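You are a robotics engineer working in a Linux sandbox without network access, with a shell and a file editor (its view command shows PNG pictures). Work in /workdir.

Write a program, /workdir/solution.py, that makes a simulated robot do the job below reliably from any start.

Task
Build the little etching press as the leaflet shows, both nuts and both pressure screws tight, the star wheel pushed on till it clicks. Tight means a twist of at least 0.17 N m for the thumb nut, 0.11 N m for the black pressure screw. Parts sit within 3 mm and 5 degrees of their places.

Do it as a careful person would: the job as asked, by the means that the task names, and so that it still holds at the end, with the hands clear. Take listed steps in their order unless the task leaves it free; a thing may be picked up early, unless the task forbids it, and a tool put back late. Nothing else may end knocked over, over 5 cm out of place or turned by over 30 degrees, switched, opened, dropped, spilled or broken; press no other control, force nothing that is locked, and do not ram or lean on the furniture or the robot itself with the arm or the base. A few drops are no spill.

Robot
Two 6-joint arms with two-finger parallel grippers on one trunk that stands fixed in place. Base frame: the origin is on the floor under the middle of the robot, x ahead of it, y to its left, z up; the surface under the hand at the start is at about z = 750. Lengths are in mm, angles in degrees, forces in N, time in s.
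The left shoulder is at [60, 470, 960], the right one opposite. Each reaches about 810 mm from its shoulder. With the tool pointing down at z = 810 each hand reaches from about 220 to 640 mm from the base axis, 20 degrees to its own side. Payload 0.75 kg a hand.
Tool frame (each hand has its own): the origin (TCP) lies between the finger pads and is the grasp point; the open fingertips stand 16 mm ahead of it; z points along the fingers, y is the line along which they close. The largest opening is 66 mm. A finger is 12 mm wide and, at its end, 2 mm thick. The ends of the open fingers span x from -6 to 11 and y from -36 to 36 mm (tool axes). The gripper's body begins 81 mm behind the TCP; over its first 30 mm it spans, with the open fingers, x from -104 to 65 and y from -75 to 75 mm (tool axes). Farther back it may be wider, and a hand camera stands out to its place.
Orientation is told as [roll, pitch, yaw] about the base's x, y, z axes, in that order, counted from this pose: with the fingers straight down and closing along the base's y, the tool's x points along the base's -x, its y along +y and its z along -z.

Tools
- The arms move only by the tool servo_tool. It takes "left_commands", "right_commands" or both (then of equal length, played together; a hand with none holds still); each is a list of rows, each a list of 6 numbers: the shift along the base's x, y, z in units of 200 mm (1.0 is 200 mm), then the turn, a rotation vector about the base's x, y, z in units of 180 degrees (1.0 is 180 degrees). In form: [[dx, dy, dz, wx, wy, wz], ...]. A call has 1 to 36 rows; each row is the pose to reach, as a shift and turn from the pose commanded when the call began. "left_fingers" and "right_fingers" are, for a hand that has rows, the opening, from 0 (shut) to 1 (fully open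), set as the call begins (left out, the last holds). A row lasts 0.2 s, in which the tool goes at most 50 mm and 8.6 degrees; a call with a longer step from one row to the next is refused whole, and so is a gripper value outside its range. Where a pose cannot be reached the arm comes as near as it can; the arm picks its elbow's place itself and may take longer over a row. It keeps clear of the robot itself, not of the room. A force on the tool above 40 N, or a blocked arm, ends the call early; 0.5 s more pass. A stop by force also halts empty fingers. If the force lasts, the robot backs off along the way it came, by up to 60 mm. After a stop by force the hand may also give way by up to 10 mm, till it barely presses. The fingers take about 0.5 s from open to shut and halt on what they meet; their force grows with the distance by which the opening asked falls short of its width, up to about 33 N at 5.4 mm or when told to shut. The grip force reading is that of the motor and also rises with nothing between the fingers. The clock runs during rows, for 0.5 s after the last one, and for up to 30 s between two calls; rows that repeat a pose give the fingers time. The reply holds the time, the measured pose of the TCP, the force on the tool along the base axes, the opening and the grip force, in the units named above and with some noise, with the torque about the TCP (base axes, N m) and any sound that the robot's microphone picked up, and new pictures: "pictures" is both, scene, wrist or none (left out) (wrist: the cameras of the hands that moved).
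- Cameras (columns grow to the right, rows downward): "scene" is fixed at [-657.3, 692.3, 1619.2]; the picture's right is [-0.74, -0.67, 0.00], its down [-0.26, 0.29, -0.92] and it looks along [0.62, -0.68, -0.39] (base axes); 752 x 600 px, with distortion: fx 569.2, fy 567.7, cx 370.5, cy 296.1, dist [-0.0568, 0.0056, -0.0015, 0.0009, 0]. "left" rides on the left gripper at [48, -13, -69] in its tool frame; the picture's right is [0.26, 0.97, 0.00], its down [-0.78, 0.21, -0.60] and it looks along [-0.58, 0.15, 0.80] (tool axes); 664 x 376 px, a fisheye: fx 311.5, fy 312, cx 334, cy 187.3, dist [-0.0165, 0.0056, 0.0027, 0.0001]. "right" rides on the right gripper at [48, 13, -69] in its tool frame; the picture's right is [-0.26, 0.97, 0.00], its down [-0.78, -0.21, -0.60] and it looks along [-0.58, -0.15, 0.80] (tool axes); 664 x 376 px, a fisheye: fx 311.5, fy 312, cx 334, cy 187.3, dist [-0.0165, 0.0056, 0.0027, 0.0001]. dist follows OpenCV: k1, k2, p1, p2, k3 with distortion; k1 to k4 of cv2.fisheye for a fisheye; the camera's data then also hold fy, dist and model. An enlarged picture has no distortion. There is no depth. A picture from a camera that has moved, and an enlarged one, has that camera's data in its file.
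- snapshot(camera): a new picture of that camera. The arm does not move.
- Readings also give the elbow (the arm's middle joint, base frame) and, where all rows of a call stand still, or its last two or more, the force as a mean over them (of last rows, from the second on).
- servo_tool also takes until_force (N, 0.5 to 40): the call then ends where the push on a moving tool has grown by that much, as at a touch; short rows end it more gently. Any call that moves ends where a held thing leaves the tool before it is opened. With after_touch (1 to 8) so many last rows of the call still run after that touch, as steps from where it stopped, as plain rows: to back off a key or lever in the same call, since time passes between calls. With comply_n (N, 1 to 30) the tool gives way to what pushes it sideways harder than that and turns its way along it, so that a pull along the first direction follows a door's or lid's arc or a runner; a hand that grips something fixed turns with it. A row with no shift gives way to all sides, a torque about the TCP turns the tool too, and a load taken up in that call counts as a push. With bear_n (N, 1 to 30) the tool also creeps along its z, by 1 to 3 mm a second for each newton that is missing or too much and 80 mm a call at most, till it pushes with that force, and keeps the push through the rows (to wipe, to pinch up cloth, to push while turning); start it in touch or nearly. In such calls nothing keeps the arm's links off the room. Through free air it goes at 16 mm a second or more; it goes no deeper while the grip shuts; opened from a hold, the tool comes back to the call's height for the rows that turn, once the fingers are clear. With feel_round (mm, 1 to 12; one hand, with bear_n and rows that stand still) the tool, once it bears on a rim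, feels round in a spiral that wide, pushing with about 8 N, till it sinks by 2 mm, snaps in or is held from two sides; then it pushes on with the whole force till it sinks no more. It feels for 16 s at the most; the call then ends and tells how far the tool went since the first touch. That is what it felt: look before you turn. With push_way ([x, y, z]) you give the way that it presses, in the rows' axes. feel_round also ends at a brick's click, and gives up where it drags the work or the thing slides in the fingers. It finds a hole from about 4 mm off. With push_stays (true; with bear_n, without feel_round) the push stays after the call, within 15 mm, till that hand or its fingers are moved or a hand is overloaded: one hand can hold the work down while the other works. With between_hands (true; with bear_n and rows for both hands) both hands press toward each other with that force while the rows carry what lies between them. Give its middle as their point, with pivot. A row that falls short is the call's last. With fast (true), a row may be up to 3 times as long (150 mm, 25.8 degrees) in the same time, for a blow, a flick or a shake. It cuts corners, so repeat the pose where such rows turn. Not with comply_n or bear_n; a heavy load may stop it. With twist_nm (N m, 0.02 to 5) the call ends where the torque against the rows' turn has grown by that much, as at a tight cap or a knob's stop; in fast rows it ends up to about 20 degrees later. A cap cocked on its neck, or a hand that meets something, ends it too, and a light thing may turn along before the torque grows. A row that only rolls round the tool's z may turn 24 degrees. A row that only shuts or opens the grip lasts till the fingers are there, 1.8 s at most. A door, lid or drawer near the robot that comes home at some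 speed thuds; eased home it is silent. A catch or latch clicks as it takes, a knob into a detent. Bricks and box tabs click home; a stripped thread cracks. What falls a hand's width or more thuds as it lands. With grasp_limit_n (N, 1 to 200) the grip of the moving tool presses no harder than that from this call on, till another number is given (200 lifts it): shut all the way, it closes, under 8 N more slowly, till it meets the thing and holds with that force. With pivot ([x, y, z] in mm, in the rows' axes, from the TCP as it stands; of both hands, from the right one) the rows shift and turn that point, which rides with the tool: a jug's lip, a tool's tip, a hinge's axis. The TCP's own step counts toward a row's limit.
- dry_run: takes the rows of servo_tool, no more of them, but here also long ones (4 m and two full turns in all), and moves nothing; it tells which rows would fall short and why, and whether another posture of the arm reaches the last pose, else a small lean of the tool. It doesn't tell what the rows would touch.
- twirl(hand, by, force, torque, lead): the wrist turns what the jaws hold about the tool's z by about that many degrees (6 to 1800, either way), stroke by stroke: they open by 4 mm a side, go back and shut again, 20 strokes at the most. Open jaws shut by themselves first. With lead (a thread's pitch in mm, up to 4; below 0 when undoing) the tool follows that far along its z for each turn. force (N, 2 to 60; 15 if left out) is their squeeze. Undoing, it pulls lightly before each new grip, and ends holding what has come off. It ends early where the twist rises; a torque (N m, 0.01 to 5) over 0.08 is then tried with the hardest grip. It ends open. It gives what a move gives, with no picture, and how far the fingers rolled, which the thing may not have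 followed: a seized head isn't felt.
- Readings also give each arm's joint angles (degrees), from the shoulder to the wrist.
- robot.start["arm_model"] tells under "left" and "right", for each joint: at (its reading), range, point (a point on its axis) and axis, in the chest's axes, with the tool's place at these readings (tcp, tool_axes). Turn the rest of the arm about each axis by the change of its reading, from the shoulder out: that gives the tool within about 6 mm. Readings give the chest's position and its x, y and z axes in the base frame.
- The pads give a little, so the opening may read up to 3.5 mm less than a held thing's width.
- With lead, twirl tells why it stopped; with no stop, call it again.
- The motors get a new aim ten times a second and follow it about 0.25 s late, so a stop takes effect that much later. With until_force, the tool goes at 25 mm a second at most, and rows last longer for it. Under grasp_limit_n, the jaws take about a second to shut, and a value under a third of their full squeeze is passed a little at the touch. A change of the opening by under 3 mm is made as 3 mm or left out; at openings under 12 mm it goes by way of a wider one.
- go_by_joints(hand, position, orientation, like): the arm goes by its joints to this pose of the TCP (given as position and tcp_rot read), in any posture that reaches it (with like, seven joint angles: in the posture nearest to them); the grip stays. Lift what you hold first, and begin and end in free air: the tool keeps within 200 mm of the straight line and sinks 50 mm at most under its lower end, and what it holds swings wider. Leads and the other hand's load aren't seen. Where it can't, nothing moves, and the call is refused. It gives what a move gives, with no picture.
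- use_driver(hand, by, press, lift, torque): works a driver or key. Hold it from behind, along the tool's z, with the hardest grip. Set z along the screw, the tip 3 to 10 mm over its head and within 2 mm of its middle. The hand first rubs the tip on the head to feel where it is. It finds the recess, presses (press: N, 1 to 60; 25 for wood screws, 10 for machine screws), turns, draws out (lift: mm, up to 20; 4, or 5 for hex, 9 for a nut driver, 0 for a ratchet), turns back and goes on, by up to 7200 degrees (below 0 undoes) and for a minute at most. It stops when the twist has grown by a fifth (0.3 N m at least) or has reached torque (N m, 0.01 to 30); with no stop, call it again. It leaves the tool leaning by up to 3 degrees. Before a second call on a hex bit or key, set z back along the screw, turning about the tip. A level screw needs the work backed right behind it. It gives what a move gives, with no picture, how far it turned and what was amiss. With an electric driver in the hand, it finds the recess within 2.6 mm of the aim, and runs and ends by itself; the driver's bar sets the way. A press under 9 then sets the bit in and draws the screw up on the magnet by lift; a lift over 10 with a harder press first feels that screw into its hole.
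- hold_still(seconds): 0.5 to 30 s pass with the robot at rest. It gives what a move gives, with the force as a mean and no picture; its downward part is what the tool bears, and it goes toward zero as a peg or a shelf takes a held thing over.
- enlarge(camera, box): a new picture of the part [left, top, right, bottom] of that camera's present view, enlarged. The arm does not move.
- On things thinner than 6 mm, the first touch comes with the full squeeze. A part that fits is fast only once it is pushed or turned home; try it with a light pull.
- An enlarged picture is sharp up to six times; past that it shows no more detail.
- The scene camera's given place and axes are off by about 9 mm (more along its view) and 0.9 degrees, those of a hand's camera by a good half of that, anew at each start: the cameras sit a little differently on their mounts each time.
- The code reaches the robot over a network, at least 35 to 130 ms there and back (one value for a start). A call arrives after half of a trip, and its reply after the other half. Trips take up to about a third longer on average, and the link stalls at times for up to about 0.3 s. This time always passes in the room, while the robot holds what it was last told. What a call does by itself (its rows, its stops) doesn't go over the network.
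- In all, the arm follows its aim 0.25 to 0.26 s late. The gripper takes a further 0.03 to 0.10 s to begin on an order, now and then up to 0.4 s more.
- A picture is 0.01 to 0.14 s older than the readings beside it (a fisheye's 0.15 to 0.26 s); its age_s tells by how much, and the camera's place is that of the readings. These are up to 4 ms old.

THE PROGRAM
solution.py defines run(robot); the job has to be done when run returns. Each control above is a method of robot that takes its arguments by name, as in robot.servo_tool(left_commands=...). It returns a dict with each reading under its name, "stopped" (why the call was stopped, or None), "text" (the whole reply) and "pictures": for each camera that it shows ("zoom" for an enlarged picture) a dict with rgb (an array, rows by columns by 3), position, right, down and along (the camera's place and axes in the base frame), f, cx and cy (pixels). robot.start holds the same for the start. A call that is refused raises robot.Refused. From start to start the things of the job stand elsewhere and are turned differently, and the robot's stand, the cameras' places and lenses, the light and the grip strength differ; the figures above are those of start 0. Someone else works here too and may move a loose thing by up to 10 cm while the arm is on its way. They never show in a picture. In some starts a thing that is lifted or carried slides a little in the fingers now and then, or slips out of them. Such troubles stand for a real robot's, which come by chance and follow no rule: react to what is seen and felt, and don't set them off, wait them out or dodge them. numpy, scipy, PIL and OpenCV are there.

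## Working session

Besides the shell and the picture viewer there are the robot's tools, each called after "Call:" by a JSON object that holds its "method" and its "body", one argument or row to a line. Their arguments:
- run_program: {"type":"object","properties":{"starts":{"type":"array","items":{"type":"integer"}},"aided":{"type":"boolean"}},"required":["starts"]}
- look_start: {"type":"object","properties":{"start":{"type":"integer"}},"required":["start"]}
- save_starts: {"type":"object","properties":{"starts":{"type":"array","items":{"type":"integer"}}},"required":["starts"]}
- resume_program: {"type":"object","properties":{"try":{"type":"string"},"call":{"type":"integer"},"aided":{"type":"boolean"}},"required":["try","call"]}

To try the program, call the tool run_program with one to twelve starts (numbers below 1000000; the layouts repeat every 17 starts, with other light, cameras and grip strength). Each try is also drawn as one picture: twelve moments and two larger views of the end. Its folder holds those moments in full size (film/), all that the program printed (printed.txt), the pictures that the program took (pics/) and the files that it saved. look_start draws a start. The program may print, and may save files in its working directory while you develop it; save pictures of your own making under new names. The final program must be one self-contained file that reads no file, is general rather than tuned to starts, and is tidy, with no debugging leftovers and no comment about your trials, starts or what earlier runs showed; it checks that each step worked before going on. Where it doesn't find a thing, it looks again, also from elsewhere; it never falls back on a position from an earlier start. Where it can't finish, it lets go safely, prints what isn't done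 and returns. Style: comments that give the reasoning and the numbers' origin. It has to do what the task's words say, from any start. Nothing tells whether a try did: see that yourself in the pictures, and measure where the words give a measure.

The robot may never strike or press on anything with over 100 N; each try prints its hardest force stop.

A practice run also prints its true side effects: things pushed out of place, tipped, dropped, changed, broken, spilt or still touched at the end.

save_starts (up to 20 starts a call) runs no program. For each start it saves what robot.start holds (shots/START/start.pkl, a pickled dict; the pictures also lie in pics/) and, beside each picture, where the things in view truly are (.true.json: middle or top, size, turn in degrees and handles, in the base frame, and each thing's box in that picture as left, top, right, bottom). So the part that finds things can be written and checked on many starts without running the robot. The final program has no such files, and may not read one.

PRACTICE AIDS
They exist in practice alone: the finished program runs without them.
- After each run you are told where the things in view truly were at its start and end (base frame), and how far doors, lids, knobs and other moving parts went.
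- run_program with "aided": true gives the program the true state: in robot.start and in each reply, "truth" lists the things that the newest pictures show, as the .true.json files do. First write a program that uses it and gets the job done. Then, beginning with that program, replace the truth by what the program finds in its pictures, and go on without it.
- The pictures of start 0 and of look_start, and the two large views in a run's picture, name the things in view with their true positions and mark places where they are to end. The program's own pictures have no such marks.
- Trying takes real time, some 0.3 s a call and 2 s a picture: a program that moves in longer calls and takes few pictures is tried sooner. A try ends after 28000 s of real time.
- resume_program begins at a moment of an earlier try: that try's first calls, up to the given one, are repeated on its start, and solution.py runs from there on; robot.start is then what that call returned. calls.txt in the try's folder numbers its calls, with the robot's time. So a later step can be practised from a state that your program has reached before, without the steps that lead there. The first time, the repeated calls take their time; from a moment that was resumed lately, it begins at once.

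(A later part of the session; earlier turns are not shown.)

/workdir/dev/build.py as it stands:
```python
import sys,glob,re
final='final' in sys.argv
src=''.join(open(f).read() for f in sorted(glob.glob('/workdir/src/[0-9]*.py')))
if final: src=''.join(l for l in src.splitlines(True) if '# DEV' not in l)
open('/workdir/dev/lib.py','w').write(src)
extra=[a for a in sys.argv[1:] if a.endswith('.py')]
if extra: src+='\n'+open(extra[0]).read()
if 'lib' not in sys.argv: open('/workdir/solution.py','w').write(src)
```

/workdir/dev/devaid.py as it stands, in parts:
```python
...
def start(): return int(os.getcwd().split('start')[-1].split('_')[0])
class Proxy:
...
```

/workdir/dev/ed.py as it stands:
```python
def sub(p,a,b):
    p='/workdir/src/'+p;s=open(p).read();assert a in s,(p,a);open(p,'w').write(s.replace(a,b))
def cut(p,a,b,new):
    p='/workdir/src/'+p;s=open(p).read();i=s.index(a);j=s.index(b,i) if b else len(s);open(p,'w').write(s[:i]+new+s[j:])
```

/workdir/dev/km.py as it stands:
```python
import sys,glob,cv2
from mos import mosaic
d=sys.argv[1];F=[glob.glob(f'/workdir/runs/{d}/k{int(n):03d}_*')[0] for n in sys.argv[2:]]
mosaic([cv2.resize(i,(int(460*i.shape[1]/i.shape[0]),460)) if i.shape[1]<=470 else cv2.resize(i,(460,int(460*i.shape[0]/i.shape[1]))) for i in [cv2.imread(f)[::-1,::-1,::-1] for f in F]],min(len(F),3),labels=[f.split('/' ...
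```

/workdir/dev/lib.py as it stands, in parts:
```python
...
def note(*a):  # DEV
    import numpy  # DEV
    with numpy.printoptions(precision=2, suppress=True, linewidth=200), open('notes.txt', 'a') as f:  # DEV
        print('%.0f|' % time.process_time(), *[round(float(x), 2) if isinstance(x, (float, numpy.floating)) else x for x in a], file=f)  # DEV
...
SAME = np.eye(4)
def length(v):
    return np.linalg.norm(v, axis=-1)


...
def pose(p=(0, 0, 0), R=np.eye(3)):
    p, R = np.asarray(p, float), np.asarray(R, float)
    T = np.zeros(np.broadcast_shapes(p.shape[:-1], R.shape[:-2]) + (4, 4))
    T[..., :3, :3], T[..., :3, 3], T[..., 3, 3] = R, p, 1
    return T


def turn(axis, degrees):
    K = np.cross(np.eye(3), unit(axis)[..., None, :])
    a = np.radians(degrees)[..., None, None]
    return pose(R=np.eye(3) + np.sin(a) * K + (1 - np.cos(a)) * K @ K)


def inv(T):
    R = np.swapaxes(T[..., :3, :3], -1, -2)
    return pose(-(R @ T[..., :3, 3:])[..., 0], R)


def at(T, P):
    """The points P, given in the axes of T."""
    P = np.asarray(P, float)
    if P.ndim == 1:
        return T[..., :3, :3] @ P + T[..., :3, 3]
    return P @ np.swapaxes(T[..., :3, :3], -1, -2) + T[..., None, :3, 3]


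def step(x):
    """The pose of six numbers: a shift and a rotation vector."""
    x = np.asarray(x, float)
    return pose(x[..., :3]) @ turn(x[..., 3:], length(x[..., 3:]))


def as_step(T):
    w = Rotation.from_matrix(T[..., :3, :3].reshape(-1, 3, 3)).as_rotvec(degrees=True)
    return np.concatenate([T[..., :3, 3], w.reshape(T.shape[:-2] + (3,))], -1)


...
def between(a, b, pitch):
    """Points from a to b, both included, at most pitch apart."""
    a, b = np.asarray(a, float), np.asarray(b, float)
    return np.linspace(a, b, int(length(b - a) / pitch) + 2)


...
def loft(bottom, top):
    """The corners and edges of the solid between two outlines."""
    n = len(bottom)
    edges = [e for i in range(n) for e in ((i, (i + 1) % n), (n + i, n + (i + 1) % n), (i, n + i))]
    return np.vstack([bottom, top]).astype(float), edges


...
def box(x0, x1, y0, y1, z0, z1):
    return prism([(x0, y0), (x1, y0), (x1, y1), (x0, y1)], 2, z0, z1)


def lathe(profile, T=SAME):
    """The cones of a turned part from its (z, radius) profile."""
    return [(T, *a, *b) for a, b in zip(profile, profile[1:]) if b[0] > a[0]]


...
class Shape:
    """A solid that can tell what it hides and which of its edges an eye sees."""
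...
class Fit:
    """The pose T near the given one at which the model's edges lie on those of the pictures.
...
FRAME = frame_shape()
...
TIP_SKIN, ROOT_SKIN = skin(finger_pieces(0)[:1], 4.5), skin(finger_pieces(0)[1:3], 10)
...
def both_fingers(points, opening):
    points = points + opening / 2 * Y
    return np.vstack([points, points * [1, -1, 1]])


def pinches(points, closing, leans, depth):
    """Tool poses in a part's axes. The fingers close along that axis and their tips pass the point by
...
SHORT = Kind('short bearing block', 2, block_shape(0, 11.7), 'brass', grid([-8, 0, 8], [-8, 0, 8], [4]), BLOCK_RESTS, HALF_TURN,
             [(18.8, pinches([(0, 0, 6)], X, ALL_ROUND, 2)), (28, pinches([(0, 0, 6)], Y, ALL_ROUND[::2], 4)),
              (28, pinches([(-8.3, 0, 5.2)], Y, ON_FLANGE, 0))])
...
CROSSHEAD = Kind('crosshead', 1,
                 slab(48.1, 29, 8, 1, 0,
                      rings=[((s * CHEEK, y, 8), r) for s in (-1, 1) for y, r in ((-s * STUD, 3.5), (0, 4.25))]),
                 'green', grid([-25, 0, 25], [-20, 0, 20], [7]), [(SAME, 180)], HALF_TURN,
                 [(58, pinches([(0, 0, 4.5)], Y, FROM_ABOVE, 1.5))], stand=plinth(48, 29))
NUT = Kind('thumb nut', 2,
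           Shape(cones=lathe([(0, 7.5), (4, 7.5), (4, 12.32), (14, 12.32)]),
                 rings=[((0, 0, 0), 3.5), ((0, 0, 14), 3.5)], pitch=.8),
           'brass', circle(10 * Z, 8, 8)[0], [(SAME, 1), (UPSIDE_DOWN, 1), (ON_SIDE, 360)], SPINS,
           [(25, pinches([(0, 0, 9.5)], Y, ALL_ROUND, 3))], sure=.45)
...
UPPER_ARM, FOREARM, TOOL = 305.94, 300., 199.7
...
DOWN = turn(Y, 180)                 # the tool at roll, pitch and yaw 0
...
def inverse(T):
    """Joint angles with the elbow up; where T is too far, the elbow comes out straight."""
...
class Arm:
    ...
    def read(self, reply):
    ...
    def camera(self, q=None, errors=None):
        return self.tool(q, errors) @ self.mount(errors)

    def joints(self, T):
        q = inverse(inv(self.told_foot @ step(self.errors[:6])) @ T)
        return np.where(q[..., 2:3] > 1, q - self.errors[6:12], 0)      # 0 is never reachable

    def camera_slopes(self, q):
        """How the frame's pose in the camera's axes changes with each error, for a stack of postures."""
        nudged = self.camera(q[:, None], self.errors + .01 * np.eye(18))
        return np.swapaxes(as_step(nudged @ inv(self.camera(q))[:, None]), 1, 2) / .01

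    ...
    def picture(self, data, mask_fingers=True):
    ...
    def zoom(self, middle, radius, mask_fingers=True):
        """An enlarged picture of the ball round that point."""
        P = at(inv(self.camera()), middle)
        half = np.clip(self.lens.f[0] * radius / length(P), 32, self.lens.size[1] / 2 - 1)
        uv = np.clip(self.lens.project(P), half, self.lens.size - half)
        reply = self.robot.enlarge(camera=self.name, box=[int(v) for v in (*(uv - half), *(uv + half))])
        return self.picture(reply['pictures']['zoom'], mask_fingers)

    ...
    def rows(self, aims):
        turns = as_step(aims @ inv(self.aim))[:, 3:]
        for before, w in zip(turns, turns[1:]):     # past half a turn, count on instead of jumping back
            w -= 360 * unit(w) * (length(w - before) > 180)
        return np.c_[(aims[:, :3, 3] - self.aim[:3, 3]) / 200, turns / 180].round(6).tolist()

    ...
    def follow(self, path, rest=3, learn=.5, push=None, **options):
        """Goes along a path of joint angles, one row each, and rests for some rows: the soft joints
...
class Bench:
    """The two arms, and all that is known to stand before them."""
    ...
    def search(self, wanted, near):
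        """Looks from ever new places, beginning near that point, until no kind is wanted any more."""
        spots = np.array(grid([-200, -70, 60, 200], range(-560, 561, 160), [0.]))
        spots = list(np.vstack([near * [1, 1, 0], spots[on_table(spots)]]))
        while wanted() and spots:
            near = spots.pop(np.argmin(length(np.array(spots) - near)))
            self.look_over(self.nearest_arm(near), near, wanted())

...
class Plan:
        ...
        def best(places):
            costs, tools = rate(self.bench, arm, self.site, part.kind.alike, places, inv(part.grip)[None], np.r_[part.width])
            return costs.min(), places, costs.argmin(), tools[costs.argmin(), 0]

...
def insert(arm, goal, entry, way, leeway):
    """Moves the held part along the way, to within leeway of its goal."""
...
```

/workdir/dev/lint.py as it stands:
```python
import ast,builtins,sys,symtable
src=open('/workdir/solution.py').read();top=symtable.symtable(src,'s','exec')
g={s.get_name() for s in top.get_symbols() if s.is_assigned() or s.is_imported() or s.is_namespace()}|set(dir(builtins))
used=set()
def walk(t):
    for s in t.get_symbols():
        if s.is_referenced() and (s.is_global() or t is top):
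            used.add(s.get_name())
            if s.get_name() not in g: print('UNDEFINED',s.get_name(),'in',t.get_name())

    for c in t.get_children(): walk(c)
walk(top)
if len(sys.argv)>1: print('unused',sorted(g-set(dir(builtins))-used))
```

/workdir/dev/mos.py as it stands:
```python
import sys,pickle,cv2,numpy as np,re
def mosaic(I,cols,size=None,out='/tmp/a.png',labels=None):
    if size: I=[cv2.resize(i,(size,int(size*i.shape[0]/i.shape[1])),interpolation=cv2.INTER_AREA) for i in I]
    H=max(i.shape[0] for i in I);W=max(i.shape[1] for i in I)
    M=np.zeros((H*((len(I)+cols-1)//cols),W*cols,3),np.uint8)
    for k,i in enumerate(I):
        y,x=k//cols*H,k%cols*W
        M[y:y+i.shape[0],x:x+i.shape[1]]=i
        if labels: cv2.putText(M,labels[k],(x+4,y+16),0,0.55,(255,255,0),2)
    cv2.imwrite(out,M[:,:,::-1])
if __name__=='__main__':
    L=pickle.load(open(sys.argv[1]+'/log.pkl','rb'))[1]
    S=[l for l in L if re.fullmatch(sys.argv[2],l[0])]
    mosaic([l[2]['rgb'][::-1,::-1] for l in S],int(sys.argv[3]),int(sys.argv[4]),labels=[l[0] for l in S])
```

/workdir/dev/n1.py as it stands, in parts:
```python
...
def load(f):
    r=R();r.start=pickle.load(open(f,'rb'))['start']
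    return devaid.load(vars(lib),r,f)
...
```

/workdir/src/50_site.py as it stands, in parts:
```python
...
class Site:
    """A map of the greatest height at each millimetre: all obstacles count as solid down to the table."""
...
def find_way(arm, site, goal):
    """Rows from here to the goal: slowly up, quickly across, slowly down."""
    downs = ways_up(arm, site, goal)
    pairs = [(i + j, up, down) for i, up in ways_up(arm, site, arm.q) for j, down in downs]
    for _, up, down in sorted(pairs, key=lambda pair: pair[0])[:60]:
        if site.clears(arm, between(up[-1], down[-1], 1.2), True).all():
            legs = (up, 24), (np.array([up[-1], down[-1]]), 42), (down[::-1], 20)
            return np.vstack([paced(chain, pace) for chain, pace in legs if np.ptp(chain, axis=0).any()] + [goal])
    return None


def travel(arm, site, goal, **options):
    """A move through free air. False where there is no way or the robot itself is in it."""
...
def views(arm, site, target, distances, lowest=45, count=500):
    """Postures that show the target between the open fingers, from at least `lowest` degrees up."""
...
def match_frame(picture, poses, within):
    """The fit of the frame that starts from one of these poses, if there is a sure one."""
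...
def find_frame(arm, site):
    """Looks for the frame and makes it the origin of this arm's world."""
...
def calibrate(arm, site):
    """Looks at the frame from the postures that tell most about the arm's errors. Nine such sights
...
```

View /workdir/start0/pics/000_scene.png

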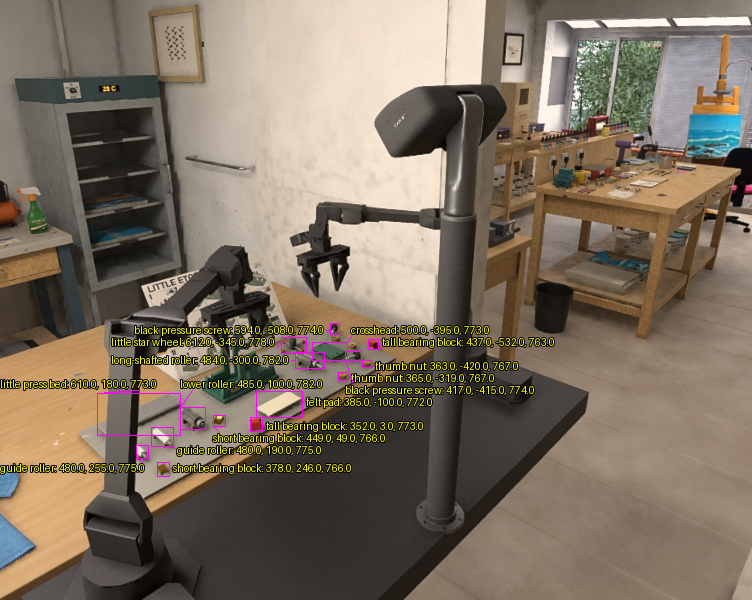

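```bash
cd /workdir/runs; grep -A8 'STROKE left 320' 042_start13/notes.txt | grep pic; grep -B6 'STROKE left 320' 042_start13/notes.txt | grep pic;  grep -A18 'STROKE right 156' 042_start7/notes.txt | grep pic; cd /tmp; cat > /tmp/t.py <<'EOF'
import sys;sys.path.insert(0,'/workdir/dev')
from n1 import *
for s,f in ((0,'s0'),(1,'s0'),(3,'s0'),(7,'s0'),(9,'s0'),(13,'s11')):
    b=load(f'/workdir/runs/042_start{s}/{f}.pkl')
    for a in b.arms:
        print(s,a.name,a.errors,'sd',np.sqrt(np.diag(a.doubt))[6:])
        q,c,w=map(np.array,zip(*a.sights))
        if s==13: print(np.c_[q,as_step(c@inv(a.camera(q)))])
EOF
python /tmp/t.py
```

```text
165|      pic 142
164|      pic 140
164|      pic 141
115|      pic 229
116|      pic 230
116|      pic 231
116|      pic 232
117|      pic 233
117|      pic 234
0 left [ 2.9 -4.2 -5.7 -0.2 -0.4  0.   0.   0.4  0.  -0.1 -0.3  1.1  5.5 -2.6 -7.  -0.2  0.2  0.1] sd [0.  0.1 0.  0.  0.  0.6 0.6 0.2 0.2 0.  0.4 0.5]
0 right [ -3.8 -10.3  -3.7   0.1   0.2  -1.   -0.   -0.   -0.2   2.7  -0.    1.3   6.2   1.4  11.8  -0.3   0.3   0.1] sd [0.  0.1 0.  0.  0.  0.6 0.5 0.2 0.2 0.  0.4 0.5]
1 left [-3.4 -6.7 -5.  -0.2  0.2 -0.1 -0.  -0.1  0.1  0.3  1.8  2.4 -0.5  4.1  3.1 -0.5  0.2  0.2] sd [0.  0.1 0.  0.  0.  0.6 0.5 0.2 0.2 0.  0.4 0.5]
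1 right [ 23.8 -19.4  -4.2   0.2   0.2  -0.4  -0.   -0.1   0.1   1.   -0.9  -2.6   4.2   0.6 -22.2   0.3  -0.1  -0.2] sd [0.  0.1 0.  0.  0.  0.6 0.6 0.2 0.2 0.  0.4 0.5]
3 left [11.  13.9 -5.1 -0.3  0.2  0.6  0.  -0.2  0.2 -1.6 -0.6  2.8 -1.4 -1.3 -9.3 -0.3 -0.2 -0. ] sd [0.  0.1 0.  0.  0.  0.6 0.6 0.2 0.2 0.  0.4 0.5]
3 right [ 0.1  4.7 -5.2  0.1  0.4 -0.  -0.  -0.1 -0.5  0.   1.1 -1.4  0.1  0.2 -1.7 -0.5 -0.4 -0.3] sd [0.  0.  0.  0.  0.  0.6 0.5 0.1 0.1 0.  0.4 0.5]
7 left [23.6 15.2 -4.5 -0.5 -0.1  2.8  0.  -0.2  0.2 -7.8 -1.3 -0.5  3.2 -0.   2.2  0.3  0.  -0. ] sd [0.  0.1 0.  0.  0.  0.6 0.5 0.2 0.2 0.  0.4 0.5]
7 right [-7.1  3.5 -4.9 -0.   0.1  0.1  0.  -0.2 -0.  -0.8 -0.8  2.3 -1.6  1.8 -1.4  0.  -0.4 -0.2] sd [0.  0.1 0.  0.  0.  0.6 0.5 0.2 0.2 0.  0.4 0.5]
9 left [ 2.4 -7.7 -4.7  0.1 -0.2 -0.1 -0.   0.2  0.   0.7  0.1 -0.4  4.2 -4.6 -3.5 -0.3 -0.2 -0.2] sd [0.  0.  0.  0.  0.  0.6 0.6 0.1 0.1 0.  0.4 0.5]
9 right [  7.3 -13.2  -4.5   0.3   0.3  -0.5  -0.    0.1  -0.6   1.7  -0.9  -1.1  -1.2   2.9  -6.2  -0.2   0.    0. ] sd [0.  0.1 0.  0.  0.  0.6 0.6 0.2 0.2 0.  0.4 0.5]
13 left [  8.8 -17.   -4.8  -0.2  -0.2   0.2   0.    0.2   0.1  -0.5   2.3  -0.3   3.7  -1.4   9.5   0.7   0.3   0.2] sd [0.  0.1 0.  0.  0.  0.6 0.5 0.1 0.1 0.  0.3 0.5]
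[[-54.8  39.2  54.4   1.9  75.6 -33.6  -0.4  -0.    0.7   0.    0.    0. ]
 [  1.9  23.5  91.2 -68.7  68.7 -99.    0.1  -0.1   0.   -0.   -0.    0. ]
 [-93.2  29.3  88.3  72.3  81.   97.   -0.    0.1  -0.1   0.    0.    0. ]
 [-32.8  66.   16.1  -8.9 100.1 134.7  -0.8   0.6  -0.1   0.1   0.1  -0. ]
 [-25.9  -9.2 125.6 -58.9  40.3  -5.8   0.    0.1  -0.   -0.   -0.   -0. ]
 [-78.4  43.   47.1  29.4 107.3 -23.4  -0.1  -0.2   0.5  -0.   -0.   -0. ]
 [-52.6   4.3 126.9  91.1  22.1  23.3   0.3  -0.1  -0.2  -0.   -0.   -0. ]
 [-83.2  64.7  25.2  63.8  99.3 144.6   0.   -0.5   0.    0.1  -0.   -0. ]
 [-13.6  49.7  34.7 -22.6 108.8  77.5  -0.2  -0.1  -0.2  -0.    0.   -0. ]]
13 right [ 9.4  4.2 -5.5  0.1  0.2 -0.2 -0.  -0.2 -0.1  0.6  1.2 -0.6  1.6 -1.2 -4.1 -0.4 -0.  -0.1] sd [0.  0.1 0.  0.  0.  0.6 0.6 0.1 0.2 0.  0.4 0.5]
[[  56.3   34.9   61.4   -3.5   70.6   35.7   -0.5   -0.7    1.2   -0.1   -0.    -0. ]
 [  18.5   58.    38.5   71.8   81.3   90.6   -0.2    0.3   -0.2    0.     0.    -0.1]
 [  80.2   45.6   42.7  -32.3   62.   148.6   -0.4   -0.2    0.3    0.    -0.     0.1]
 [  79.7   64.    26.8  -51.9   92.8  -38.1   -0.1    0.1   -0.     0.     0.     0. ]
 [  59.2   14.5  113.4 -128.2   20.5  -16.9    0.2    0.     0.     0.     0.    -0. ]
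 [  44.1   38.5   51.    12.2   79.4  -36.9    0.     0.3   -0.1    0.1   -0.     0. ]
 [  84.4   63.3   36.8  -66.    67.5 -152.6   -0.1    0.1    0.4   -0.    -0.     0. ]
 [  41.3   61.5   24.3   14.8   74.4 -114.     0.1   -0.    -0.3   -0.    -0.1   -0. ]
 [  38.3   21.6  107.6  103.8   39.9    8.4    0.    -0.1   -0.1   -0.    -0.    -0. ]]
```

```bash
cd /workdir/dev; python km.py 042_start13 141 142 143 && cp /tmp/a.png /tmp/b.png && python km.py 042_start7 228 229 230 231 232 234 && python - <<'EOF'
import cv2,numpy as np
a=cv2.imread('/tmp/a.png');b=cv2.imread('/tmp/b.png')
w=max(a.shape[1],b.shape[1]);p=lambda i:np.pad(i,((0,0),(0,w-i.shape[1]),(0,0)))
cv2.imwrite('/tmp/a.png',np.vstack([p(b),p(a)]))
EOF
```

```text
(no output)
```

View /tmp/a.png

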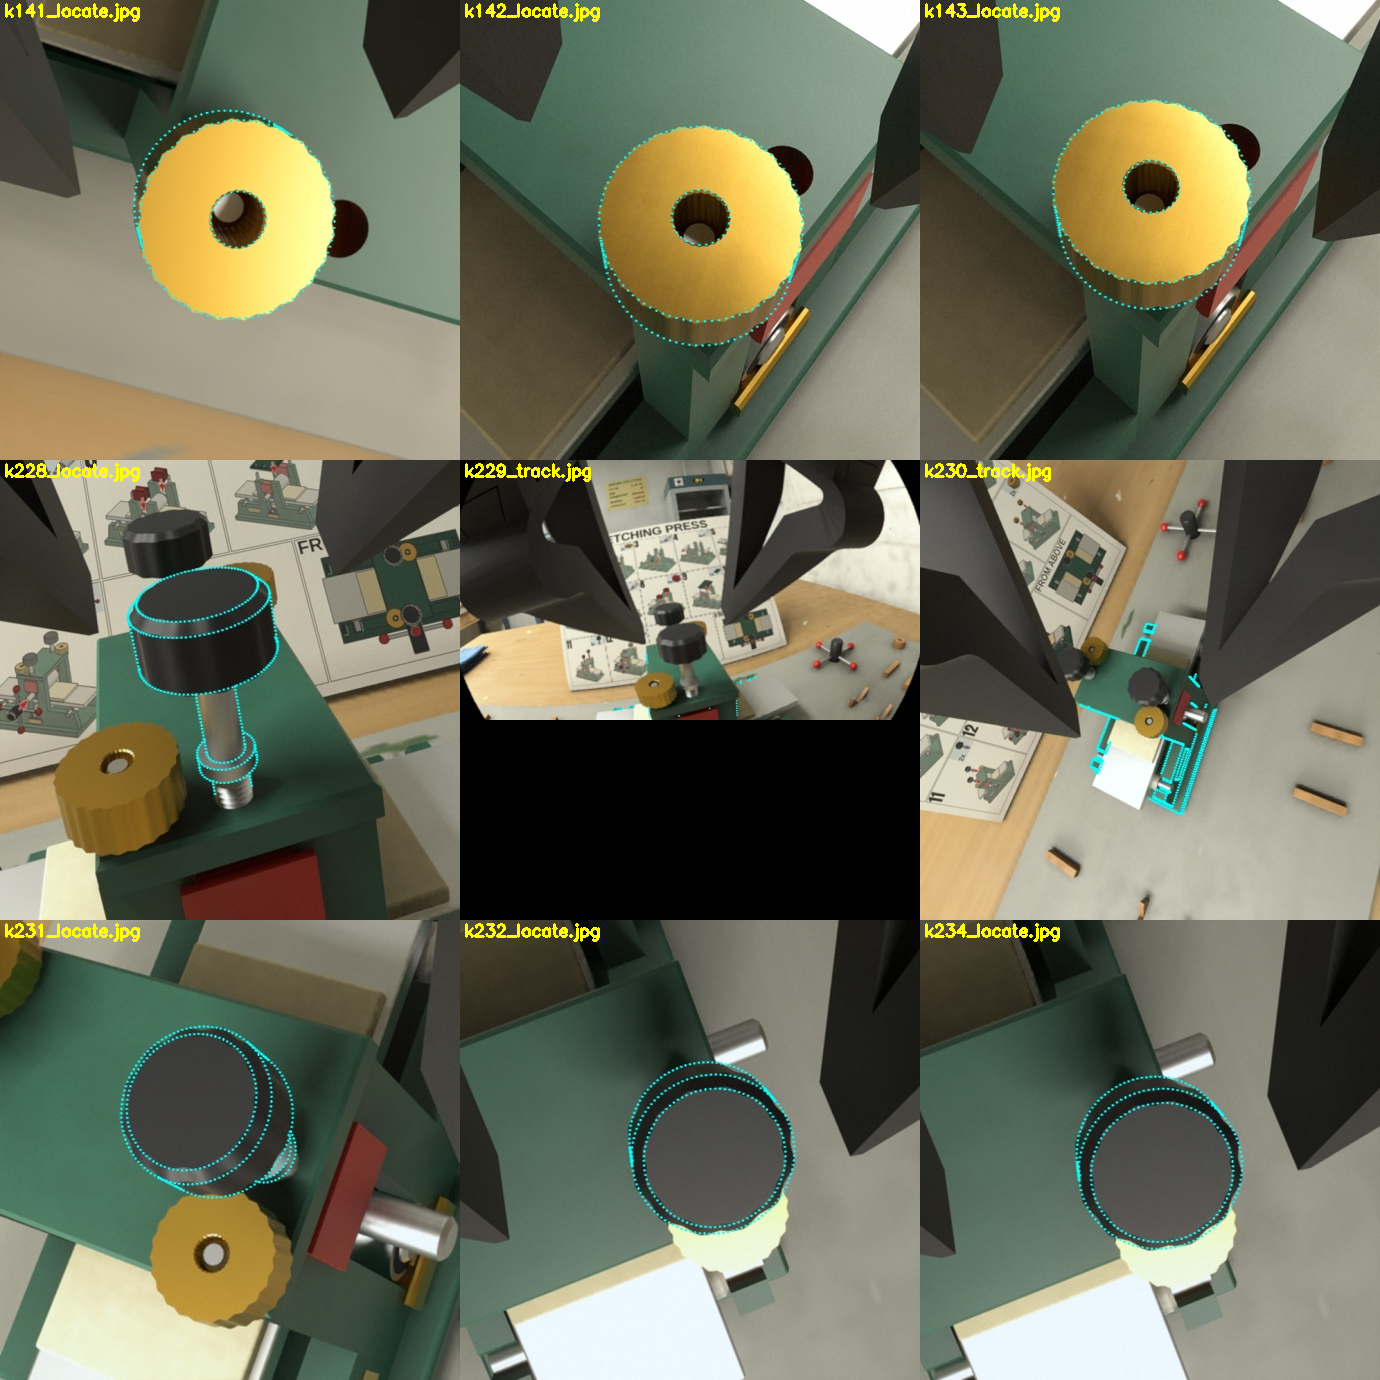

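```bash
cd /tmp; ls /workdir/runs/042_start13/pics | tail -12; tail -22 /workdir/runs/042_start13/calls.txt; cat > /tmp/t.py <<'EOF'
import sys,json,glob;sys.path.insert(0,'/workdir/dev')
from n1 import *
b=load('/workdir/runs/042_start13/s11.pkl');a=b.arms[0]
for f in sorted(glob.glob('/workdir/runs/042_start13/pics/*.json'),key=lambda f:int(f.split('/')[-1].split('_')[0]))[-8:]:
    if 'true' in f: continue
    d=json.load(open(f));print(f,{k:v for k,v in d.items() if k in('position','age_s','camera')})
    U,_,Vt=np.linalg.svd(np.c_[d['right'],d['down'],d['along']]);told=pose(d['position'],U@Vt)
    print(inverse(inv(a.shoulder)@told@inv(a.told_mount)))
print(b.arms[0].robot.start['arm_model']['left'])
EOF
python /tmp/t.py
```

```text
980_left.json
980_left.png
983_left.json
983_left.png
986_left.json
986_left.png
989_left.json
989_left.png
993_zoom.json
993_zoom.png
995_zoom.json
995_zoom.png
1049 1481.4 s servo_tool
1050 1481.5 s snapshot
1051 1481.7 s enlarge
1052 1482.1 s dry_run
1053 1488.0 s servo_tool
1054 1489.0 s servo_tool
1055 1489.1 s dry_run
1056 1493.8 s servo_tool
1057 1493.9 s enlarge
1058 1495.8 s servo_tool
1059 1495.9 s enlarge
1060 1498.0 s servo_tool
1061 1500.0 s servo_tool
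1062 1501.8 s servo_tool
1063 1503.7 s servo_tool
1064 1504.7 s servo_tool
1065 1512.5 s servo_tool
1066 1516.9 s servo_tool
1067 1517.9 s servo_tool
1068 1518.7 s servo_tool
1069 1518.9 s dry_run
1070 1524.1 s servo_tool
/workdir/runs/042_start13/pics/1101_zoom.json {'position': [261.4, -355.6, 878.5], 'age_s': 0.184}
[ -74.3   87.5    0.    -2.5   79.2 -134.4]
/workdir/runs/042_start13/pics/1104_zoom.json {'position': [484.9, 65.1, 1015.9], 'age_s': 0.171}
[-55.2  56.9  40.7  39.3  81.2 118.3]
/workdir/runs/042_start13/pics/1105_right.json {'position': [484.9, 65.2, 1015.9], 'age_s': 0.187}
[-55.2  56.9  40.8  39.3  81.1 118.3]
/workdir/runs/042_start13/pics/1111_zoom.json {'position': [484.8, 64.8, 989.3], 'age_s': 0.174}
[-55.2  58.1  43.6  39.5  77.8 115.6]
/workdir/runs/042_start13/pics/1114_right.json {'position': [469.1, 56.3, 1004.7], 'age_s': 0.182}
[-56.9  56.7  42.9  38.7  80.3 115.6]
/workdir/runs/042_start13/pics/1115_zoom.json {'position': [469.1, 56.3, 1004.8], 'age_s': 0.171}
[-56.9  56.7  42.9  38.7  80.3 115.7]
/workdir/runs/042_start13/pics/1121_zoom.json {'position': [523.1, 37.1, 1007.1], 'age_s': 0.202}
[ -42.7   73.2    0.     0.6  104.7 -157.6]
/workdir/runs/042_start13/pics/1123_zoom.json {'position': [526.0, 33.2, 1008.2], 'age_s': 0.206}
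[ -42.7   73.3    0.     0.1  102.8 -158. ]
{'at': [49.41, 2.8, 0.0, 79.03, 0.1, 99.38, 49.3], 'range': [[-175.0, 175.0], [-104.0, 70.0], [0.0, 0.0], [2.0, 178.0], [-175.0, 175.0], [-105.0, 126.0], [-175.0, 175.0]], 'point': [[60.0, 470.0, -48.0], [60.0, 470.0, 0.0], [60.0, 470.0, 0.0], [108.2, 413.7, 296.7], [237.0, 263.4, 325.2], [301.4, 188.2, 339.4], [299.9, 189.7, 234.7]], 'axis': [[0.0, 0.0, -1.0], [0.7594, 0.6506, 0.0], [0.0, 0.0, 0.0], [0.7594, 0.6506, 0.0], [-0.644, 0.7517, -0.1422], [0.7596, 0.6504, -0.0017], [0.0149, -0.0148, 0.9998]], 'slides': [False, False, False, False, False, False, False], 'tcp': [298.5, 191.1, 139.7], 'tool_axes': [[-0.9999, 0.0013, 0.0142], [0.0015, 0.9999, 0.0148], [-0.0142, 0.0148, -0.9998]]}
```

View /workdir/runs/042_start9/pics/000_scene.png

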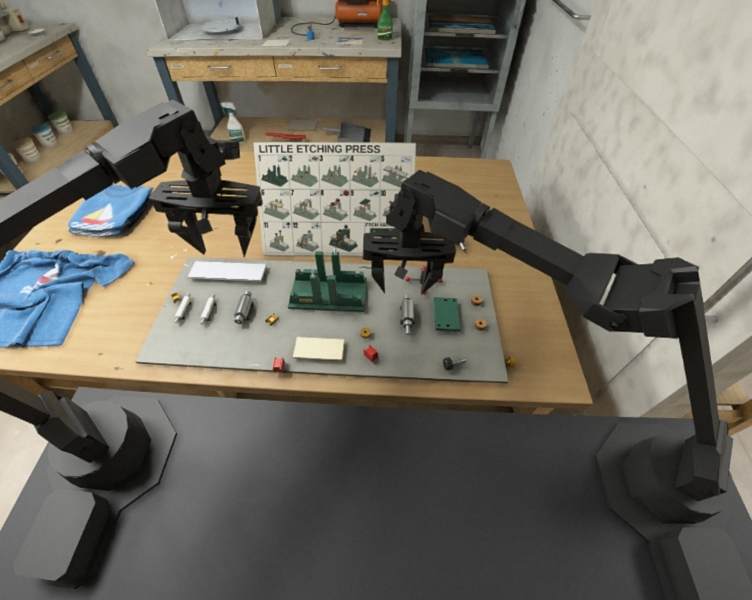

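```bash
cd /tmp; cat > /tmp/t.py <<'EOF'
import sys,json,glob;sys.path.insert(0,'/workdir/dev')
from n1 import *
d=json.load(open('/workdir/runs/042_start9/pics/000_scene.json'));print(d)
K=np.array([[d['f'],0,d['cx']],[0,d.get('fy',d['f']),d['cy']],[0,0,1]])
def bp(uv,z):
    m=cv2.undistortPoints(np.array([[uv]],float),K,np.array(d['dist']))[0,0]
    r=m[0]*np.array(d['right'])+m[1]*np.array(d['down'])+np.array(d['along']);p=np.array(d['position']);return p+r*(z-p[2])/r[2]
for z in (790,833): print('platform',z,[bp(u,z) for u in((60,388),(350,404),(640,418))])
print('table corners',[bp(u,750) for u in((592,404),(508,157),(0,371))])
print('board',[bp(u,760) for u in((137,361),(507,381),(488,268),(186,260))])
print('wall floor',[bp(u,0) for u in((520,165),(600,402),(560,280))])
b=load('/workdir/runs/042_start13/s11.pkl');a=b.arms[0]
print(a.shoulder[:3,3],a.told_mount,a.told_foot)
for n in (1121,1123):
    d=json.load(open(f'/workdir/runs/042_start13/pics/{n}_zoom.json'))
    U,_,Vt=np.linalg.svd(np.c_[d['right'],d['down'],d['along']]);told=pose(d['position'],U@Vt)
    T=inv(a.shoulder)@told@inv(a.told_mount);print(length(T[:3,3]-TOOL*T[:3,2]),T)
T=pose((39.28,-20.95,119.2))@pinches([NUT.rim*Z],Y,[0],6)[0]
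print(T,a.joints(np.array([T@pose(-k*Z) for k in (0,7,20,30,60)])))
EOF
python /tmp/t.py
```

```text
{'position': [-122.4, 4.2, 1491.6], 'right': [0.0488, -0.9988, 0.0], 'down': [-0.7703, -0.0377, -0.6366], 'along': [0.6358, 0.0311, -0.7712], 'f': 375.6, 'cx': 370.5, 'cy': 296.1, 'fy': 374.7, 'dist': [-0.0568, 0.0056, -0.0015, 0.0009, 0], 'model': 'radial', 'age_s': 0.016}
platform 790 [array([173.6, 669.2, 790. ]), array([178.5,  59.3, 790. ]), array([ 170.3, -510.5,  790. ])]
platform 833 [array([155.5, 628.5, 833. ]), array([160.1,  55.9, 833. ]), array([ 152.4, -479. ,  833. ])]
table corners [array([ 215.6, -446.7,  750. ]), array([1193.1, -449.2,  750. ]), array([220.1, 880.6, 750. ])]
board [array([263.9, 551.6, 760. ]), array([ 258.2, -270.4,  760. ]), array([ 594.8, -279. ,  760. ]), array([585.8, 554.1, 760. ])]
wall floor [array([2416.3, -976. ,    0. ]), array([ 567.6, -940.6,    0. ]), array([1269.4, -954.2,   -0. ])]
[ 60. 470. 960.] [[  0.3  -0.8  -0.6  47.3]
 [  1.    0.2   0.2 -13.2]
 [ -0.   -0.6   0.8 -69.5]
 [  0.    0.    0.    1. ]] [[   1.     0.     0.  -396.3]
 [   0.     1.     0.   388.1]
 [   0.     0.     1.   200. ]
 [   0.     0.     0.     1. ]]
606.2459827220558 [[   0.4   -0.9    0.   433.5]
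 [  -0.9   -0.4   -0.  -396.8]
 [   0.    -0.    -1.   -24.1]
 [   0.     0.     0.     1. ]]
606.6293225180408 [[   0.4   -0.9    0.1  437.5]
 [  -0.9   -0.4   -0.  -402.9]
 [   0.1   -0.    -1.   -24.5]
 [   0.     0.     0.     1. ]]
[[ -1.    0.    0.   41.8]
 [  0.    1.    0.  -20.9]
 [  0.    0.   -1.  139.7]
 [  0.    0.    0.    1. ]] [[-42.6  67.6  17.3   0.6  92.9 -42.2]
 [-42.6  68.1  14.9   0.6  94.8 -42.2]
 [-42.6  70.    8.7   0.6  99.1 -42.1]
 [  0.    0.    0.    0.    0.    0. ]
 [  0.    0.    0.    0.    0.    0. ]]
```

```bash
cd /tmp; cat > /tmp/t.py <<'EOF'
import sys,json,glob;sys.path.insert(0,'/workdir/dev')
from n1 import *
np.set_printoptions(precision=2)
b=load('/workdir/runs/042_start13/s11.pkl');a=b.arms[0]
cross=[p for p in b.parts if p.kind is CROSSHEAD][0];print(cross.T)
both=Shape([loft(V[:4],V[4:]) for V in [at(cross.T,V) for V in CROSSHEAD.shape.bodies]]+[box(33,45,-29,-10.4,40,105)],cones=lathe([(0, 7.5), (4, 7.5), (4, 12.32), (14, 12.32)],pose((39.28,-20.95,119.2))),rings=[((39.28,-20.95,133.2),3.5),((39.2,0,113),4.25)])
for n in (1121,1123):
    d=json.load(open(f'/workdir/runs/042_start13/pics/{n}_zoom.json'));d['rgb']=cv2.imread(f'/workdir/runs/042_start13/pics/{n}_zoom.png')[...,::-1]
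    a.width=35;p=a.picture(d)
    f=Fit(both,pose((4,-3.5,1.6)),[p],[5,5,5,3,3,3],2)
    f=Fit(both,f.T,[p],[5,5,5,3,3,3],1)
    print(f.score,as_step(f.T),p.q)
    J=a.camera_slopes(p.q[None])[0];miss=as_step(inv(f.T))
    print(J[:,6:12].T)
EOF
python /tmp/t.py; grep -n -B3 -A12 'STROKE left' /workdir/runs/042_start7/notes.txt | grep -v pic | cut -c1-200 | head -30
```

```text
[[ -1.    -0.    -0.     0.59]
 [  0.    -1.     0.    -0.26]
 [ -0.     0.     1.   105.19]
 [  0.     0.     0.     1.  ]]
0.5901488377520359 [ 4.45 -3.82  1.21  0.06 -0.26  0.39] [ -42.67   73.18    0.      0.61  104.7  -157.57]
[[ 6.46  6.76 -0.01 -0.    0.    1.  ]
 [-2.52  2.29 -9.36  0.68  0.74 -0.  ]
 [-3.66  3.35 -4.25  0.68  0.74 -0.  ]
 [ 4.09  4.37 -0.2   0.71 -0.65  0.29]
 [-4.78  4.38  0.76  0.68  0.74  0.  ]
 [ 0.35  0.7   0.   -0.    0.   -1.  ]]
0.5840084253518282 [ 4.89 -4.31  0.97 -0.22 -0.41  0.46] [ -42.67   73.27    0.      0.06  102.76 -157.96]
[[ 6.46  6.76 -0.01 -0.    0.    1.  ]
 [-2.52  2.29 -9.36  0.68  0.74 -0.  ]
 [-3.66  3.34 -4.25  0.68  0.74 -0.  ]
 [ 4.08  4.36 -0.2   0.71 -0.65  0.29]
 [-4.76  4.38  0.76  0.68  0.74 -0.01]
 [ 0.53  0.81 -0.01  0.02 -0.03 -1.  ]]
796-100|   seated 0.71 1.43
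797-100| strokes [320, 320, 80, 196, 80, 188, 76, 180, 80, 180, 84, 176, 76, 76, 72, 72, 72, 72, 76, 72, 32, 48, 124, 60, 140, 64, 148, 68, 148, 68, 68, 60, 60, 60, 60, 64, 64]
798:100| STROKE left 320 lean 0.0 t 669.2
799-100|   locate thumb nut [0.55, 0.55] 0.45 193 moved [ 1.6  -0.81  1.1  -1.15  0.74 -0.  ] at [-36.3   21.12 127.01] TRUE [-38  22 125] yaw 168.0 tilt 0
801-101|   near 20 [-0.34 -1.35  1.74 -0.23 -0.05 -0.16]
802-101|   locate thumb nut [0.59, 0.59] 0.48 191 moved [-1.19  0.68 -0.8  -0.09  0.32 -0.01] at [-37.46  21.79 126.22] TRUE [-38  22 125] yaw 168.0 tilt 0
804-101|   near 7 [-0.66  0.4   3.44 -0.05 -0.4  -0.1 ]
805-101|   at [ 0.39  1.08  2.56  0.05 -0.18  0.1 ]
806-101|   at [-1.24 -0.49  1.2  -0.33 -0.35  0.05]
807-101|   shut 24.1 25.0 30.9 [-1.24  0.18  0.25 -0.23 -0.36  0.16]
808-101| STR 0 None False went 48 z 119.22 off [-1.51  0.54 -0.95] Tz 0.11 23.8
809-101|   locate thumb nut [0.56, 0.56] 0.43 192 moved [-0.2  -0.29 -0.38 -0.65  0.44 -0.  ] at [-37.54  21.65 125.83] TRUE [-38  22 125] yaw -142.0 tilt 0
```

```bash
cd /tmp; cat > /workdir/dev/n2.py <<'EOF'
import sys,json,glob,re,time;sys.path.insert(0,'/workdir/dev')
from n1 import *
def cases(run,want,state='s0'):
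    d=f'/workdir/runs/{run}';b=load(f'{d}/{state}.pkl');L=open(d+'/notes.txt').read().split('\n');out=[]
    files=sorted(glob.glob(d+'/pics/*_zoom.png'),key=lambda f:int(f.split('/')[-1].split('_')[0]))
    files=[f for f in files if int(f.split('/')[-1].split('_')[0])>150][:70]
    small=np.array([cv2.resize(cv2.imread(f),(16,16),interpolation=cv2.INTER_AREA) for f in files],float)
    arm=None
    for i,l in enumerate(L):
        m=re.search(r'take (left|right) ',l)
        if m: arm=b.arms[m[1]=='right']
        m=re.search(r'pic (\d+)',l)
        if m and int(m[1]) in want:
            k=cv2.resize(cv2.imread(glob.glob(f'{d}/k{int(m[1]):03d}_*')[0]),(16,16),interpolation=cv2.INTER_AREA)
            f=files[abs(small-k).mean((1,2,3)).argmin()]
            data=json.load(open(f[:-3]+'json'));data['rgb']=cv2.imread(f)[...,::-1]
            held='inspect' in L[i-1];arm.width=17.4 if held else 28.8
            t=re.search(r'TRUE \[(.*?)\] yaw (\S+) tilt (\S+)',L[i-1])
            out.append((int(m[1]),held,arm,arm.picture(data),np.array(t[1].split(),float)+.4,float(t[2]),L[i-1]))
    return out
if __name__=='__main__':
  np.set_printoptions(precision=2);rng=np.random.default_rng(0)
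  for run,want in (('042_start3',range(1,11)),('042_start9',range(1,10))):
    for n,held,arm,p,c,yaw,l in cases(run,want):
        T0=pose(c)@turn(Z,yaw-90)@pose(-SHORT.shape.middle);t=time.time()
        F=[Fit(SHORT.shape,T0@step(rng.normal(size=6)*[.7,.7,.7,1,1,1]),[p],[2,2,2,2,2,3],s) for s in (.5,1,2)*14]
        S=np.array([f.score for f in F]);best=F[S.argmax()]
        print(run,n,held,p.rgb.shape,'%.0fms'%((time.time()-t)*1000/42),'best %.2f'%best.score,'share',(S>best.score-.02).reshape(-1,3).mean(0),as_step(inv(T0)@best.T),re.search(r'block (.*?)(moved|slid)',l)[1])
        pickle.dump((p,best.T),open(f'/tmp/case_{run}_{n}.pkl','wb'))
EOF
python /workdir/dev/n2.py
```

```text
042_start3 1 False (664, 664, 3) 16ms best 0.83 share [0.07 0.64 0.79] [ 0.98  0.07  0.18  0.16  0.12 -0.13] [0.83, 0.83] 0.75 594 
042_start3 2 False (664, 664, 3) 17ms best 0.78 share [0.36 0.43 1.  ] [ 0.59  0.17  0.09  0.19 -0.04 -0.16] [0.78, 0.78] 0.74 581 
042_start3 3 True (664, 664, 3) 14ms best 0.84 share [0.43 0.57 1.  ] [ 0.47  0.52 -0.68 -0.99  0.05 -0.2 ] 2 0.84 413 
042_start3 4 True (664, 664, 3) 14ms best 0.84 share [0.14 0.79 0.93] [ 0.44  0.24 -0.07  0.26 -0.15  0.09] 2 0.83 414 
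042_start3 5 True (664, 664, 3) 13ms best 0.83 share [0.14 0.86 1.  ] [ 0.37  0.36  0.42  0.2  -0.03 -0.17] 2 0.83 414 
042_start3 6 False (664, 664, 3) 17ms best 0.81 share [0.07 0.43 0.93] [ 0.41  0.83  0.14  0.21  0.23 -0.14] [0.56, 0.52] 0.2 646 
042_start3 7 False (664, 664, 3) 16ms best 0.87 share [0.14 0.5  0.57] [ 0.25  0.22  0.36 -0.35  0.22 -0.07] [0.68, 0.68] 0.49 665 
042_start3 8 False (664, 664, 3) 18ms best 0.87 share [0.43 0.43 0.86] [ 0.22  0.14  0.17 -0.38  0.16 -0.03] [0.49, 0.49] 0.29 591 
042_start3 9 True (664, 664, 3) 15ms best 0.88 share [0.21 0.36 1.  ] [ 0.51  0.04 -0.27  0.1   1.09  0.03] 2 0.56 425 
042_start3 10 True (664, 664, 3) 14ms best 0.85 share [0.14 0.14 0.14] [-0.01 -0.51 -0.4  -0.09 -6.25  0.25] 92 0.66 423 
042_start9 1 False (664, 664, 3) 20ms best 0.85 share [0.   0.   0.57] [-0.99 -0.13  0.52 -0.24 -0.27 -0.26] [0.73, 0.73] 0.47 546 
042_start9 2 False (664, 664, 3) 19ms best 0.84 share [0.   0.29 0.93] [-0.95 -0.23  0.54 -0.25 -0.66 -0.23] [0.68, 0.68] 0.2 467 
042_start9 3 True (664, 664, 3) 16ms best 0.86 share [0.14 0.64 0.86] [-0.9  -0.2   0.34  0.27  0.17  0.42] 2 0.67 320 
042_start9 4 True (664, 664, 3) 16ms best 0.88 share [0.43 0.43 0.93] [ 0.    0.74  0.46 -0.04  1.01 -0.06] 2 0.69 319 
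042_start9 5 True (664, 664, 3) 17ms best 0.89 share [0.07 0.43 0.86] [-0.38  1.34 -0.01 -0.21  1.03 -0.06] 2 0.68 315 
042_start9 6 False (664, 664, 3) 18ms best 0.86 share [0.07 0.14 0.43] [-0.33  1.54  0.63 -0.38  0.01 -0.09] [0.71, 0.71] 0.33 543 
042_start9 7 False (664, 664, 3) 18ms best 0.87 share [0.07 0.07 0.64] [-0.54  1.52  0.85 -0.32 -0.36 -0.04] [0.73, 0.75] 0.44 545 
042_start9 8 False (664, 664, 3) 19ms best 0.88 share [0.07 0.21 0.93] [-0.31  1.44  0.55 -0.45 -0.21 -0.1 ] [0.63, 0.63] 0.18 442 
042_start9 9 True (664, 664, 3) 14ms best 0.88 share [0.43 0.64 1.  ] [-0.49  1.12  0.73 -0.59  0.03  0.46] 2 0.69 314 
```

```bash
cd /workdir/dev; cat > x_reach.py <<'EOF'
def run(robot):
    import sys; sys.path.insert(0, '/workdir/dev'); import devaid
    bench = Bench(devaid.Proxy(robot))
    unknown = Site([(Shape([box(-499, 399, -849, 849, 0, 140)], pitch=900), SAME)])
    arm = bench.arms[0]
    travel(bench.arms[1], unknown, np.array([10, -15, 110, 0, 80, 0.]))
    find_frame(arm, unknown); calibrate(arm, bench.site())
    note('errors', arm.errors)
    site = bench.site()
    q = views(arm, site, FRAME.middle - 15 * Z, (200, 260), 55, 6000)
    q = q[q[:, 2] < 32]
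    for q0 in q[[np.argmax(q[:, 1] + q[:, 2] + q[:, 4] - abs(q[:, 3])), np.argmin(q[:, 1] + q[:, 2] + q[:, 4])]]:
        travel(arm, site, q0)
        for q3 in (30, 22, 17, 14, 11, 8, 5, 11, 17):
            q1 = q0 + (q3 - q0[2]) * np.array([0, -.5, 1, 0, -.5, 0])
            arm.follow(between(arm.q, q1, 1.5), rest=5)
            p = arm.zoom(FRAME.middle - 15 * Z, 125)
            fit = match_frame(p, SAME[None], 15)
            told = inv(arm.shoulder) @ arm.told
            note('ROW', q3, arm.q, np.array(arm.reply['left_joint angles']), length(told[:3, 3] - TOOL * told[:3, 2]), fit and as_step(fit.T), np.array(arm.reply['left_elbow']))
    travel(arm, site, np.array([-50, 10, 90, 0, 80, 0.]))
    for y in (0, 200):
      for x in (100, 150, 180, 200, 220, 240, 260):
        for name, R in (('down', DOWN), ('back', turn(Z, 180) @ DOWN), ('fwd', turn(Y, -60) @ DOWN), ('fwd2', turn(Y, -60) @ turn(Z, 180) @ DOWN)):
            lo, hi = 700, 1000
            while hi - lo > 4:
                z = (lo + hi) / 2
                T = pose((x + 120 * ('fwd' in name), y, z)) @ R
                text = robot.dry_run(left_commands=arm.rows(T[None]))['text']
                lo, hi = (lo, z) if 'every row' in text else (z, hi)
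                if 'every row' not in text: last = text
            T = pose((x + 120 * ('fwd' in name), y, hi)) @ R
            P = at(T, np.vstack([arm.skin, both_fingers(np.vstack([TIP_SKIN, ROOT_SKIN]), 66)]))
            note('DRY', y, x, name, hi, 'lowest with x<', [(k, int(P[P[:, 0] < k, 2].min(initial=9999))) for k in (150, 165, 180, 200)], last[40:110])
EOF
python - <<'EOF'
from ed import *
sub('50_site.py','''    for _, up, down in sorted(pairs, key=lambda pair: pair[0])[:60]:
''','''    pairs.sort(key=lambda pair: pair[0])
    for i in np.unique(np.geomspace(1, len(pairs), 70).round().astype(int)) if pairs else ():      # low ones first
        _, up, down = pairs[i - 1]
''')
EOF
python build.py x_reach.py && python lint.py
```

```text
(no output)
```

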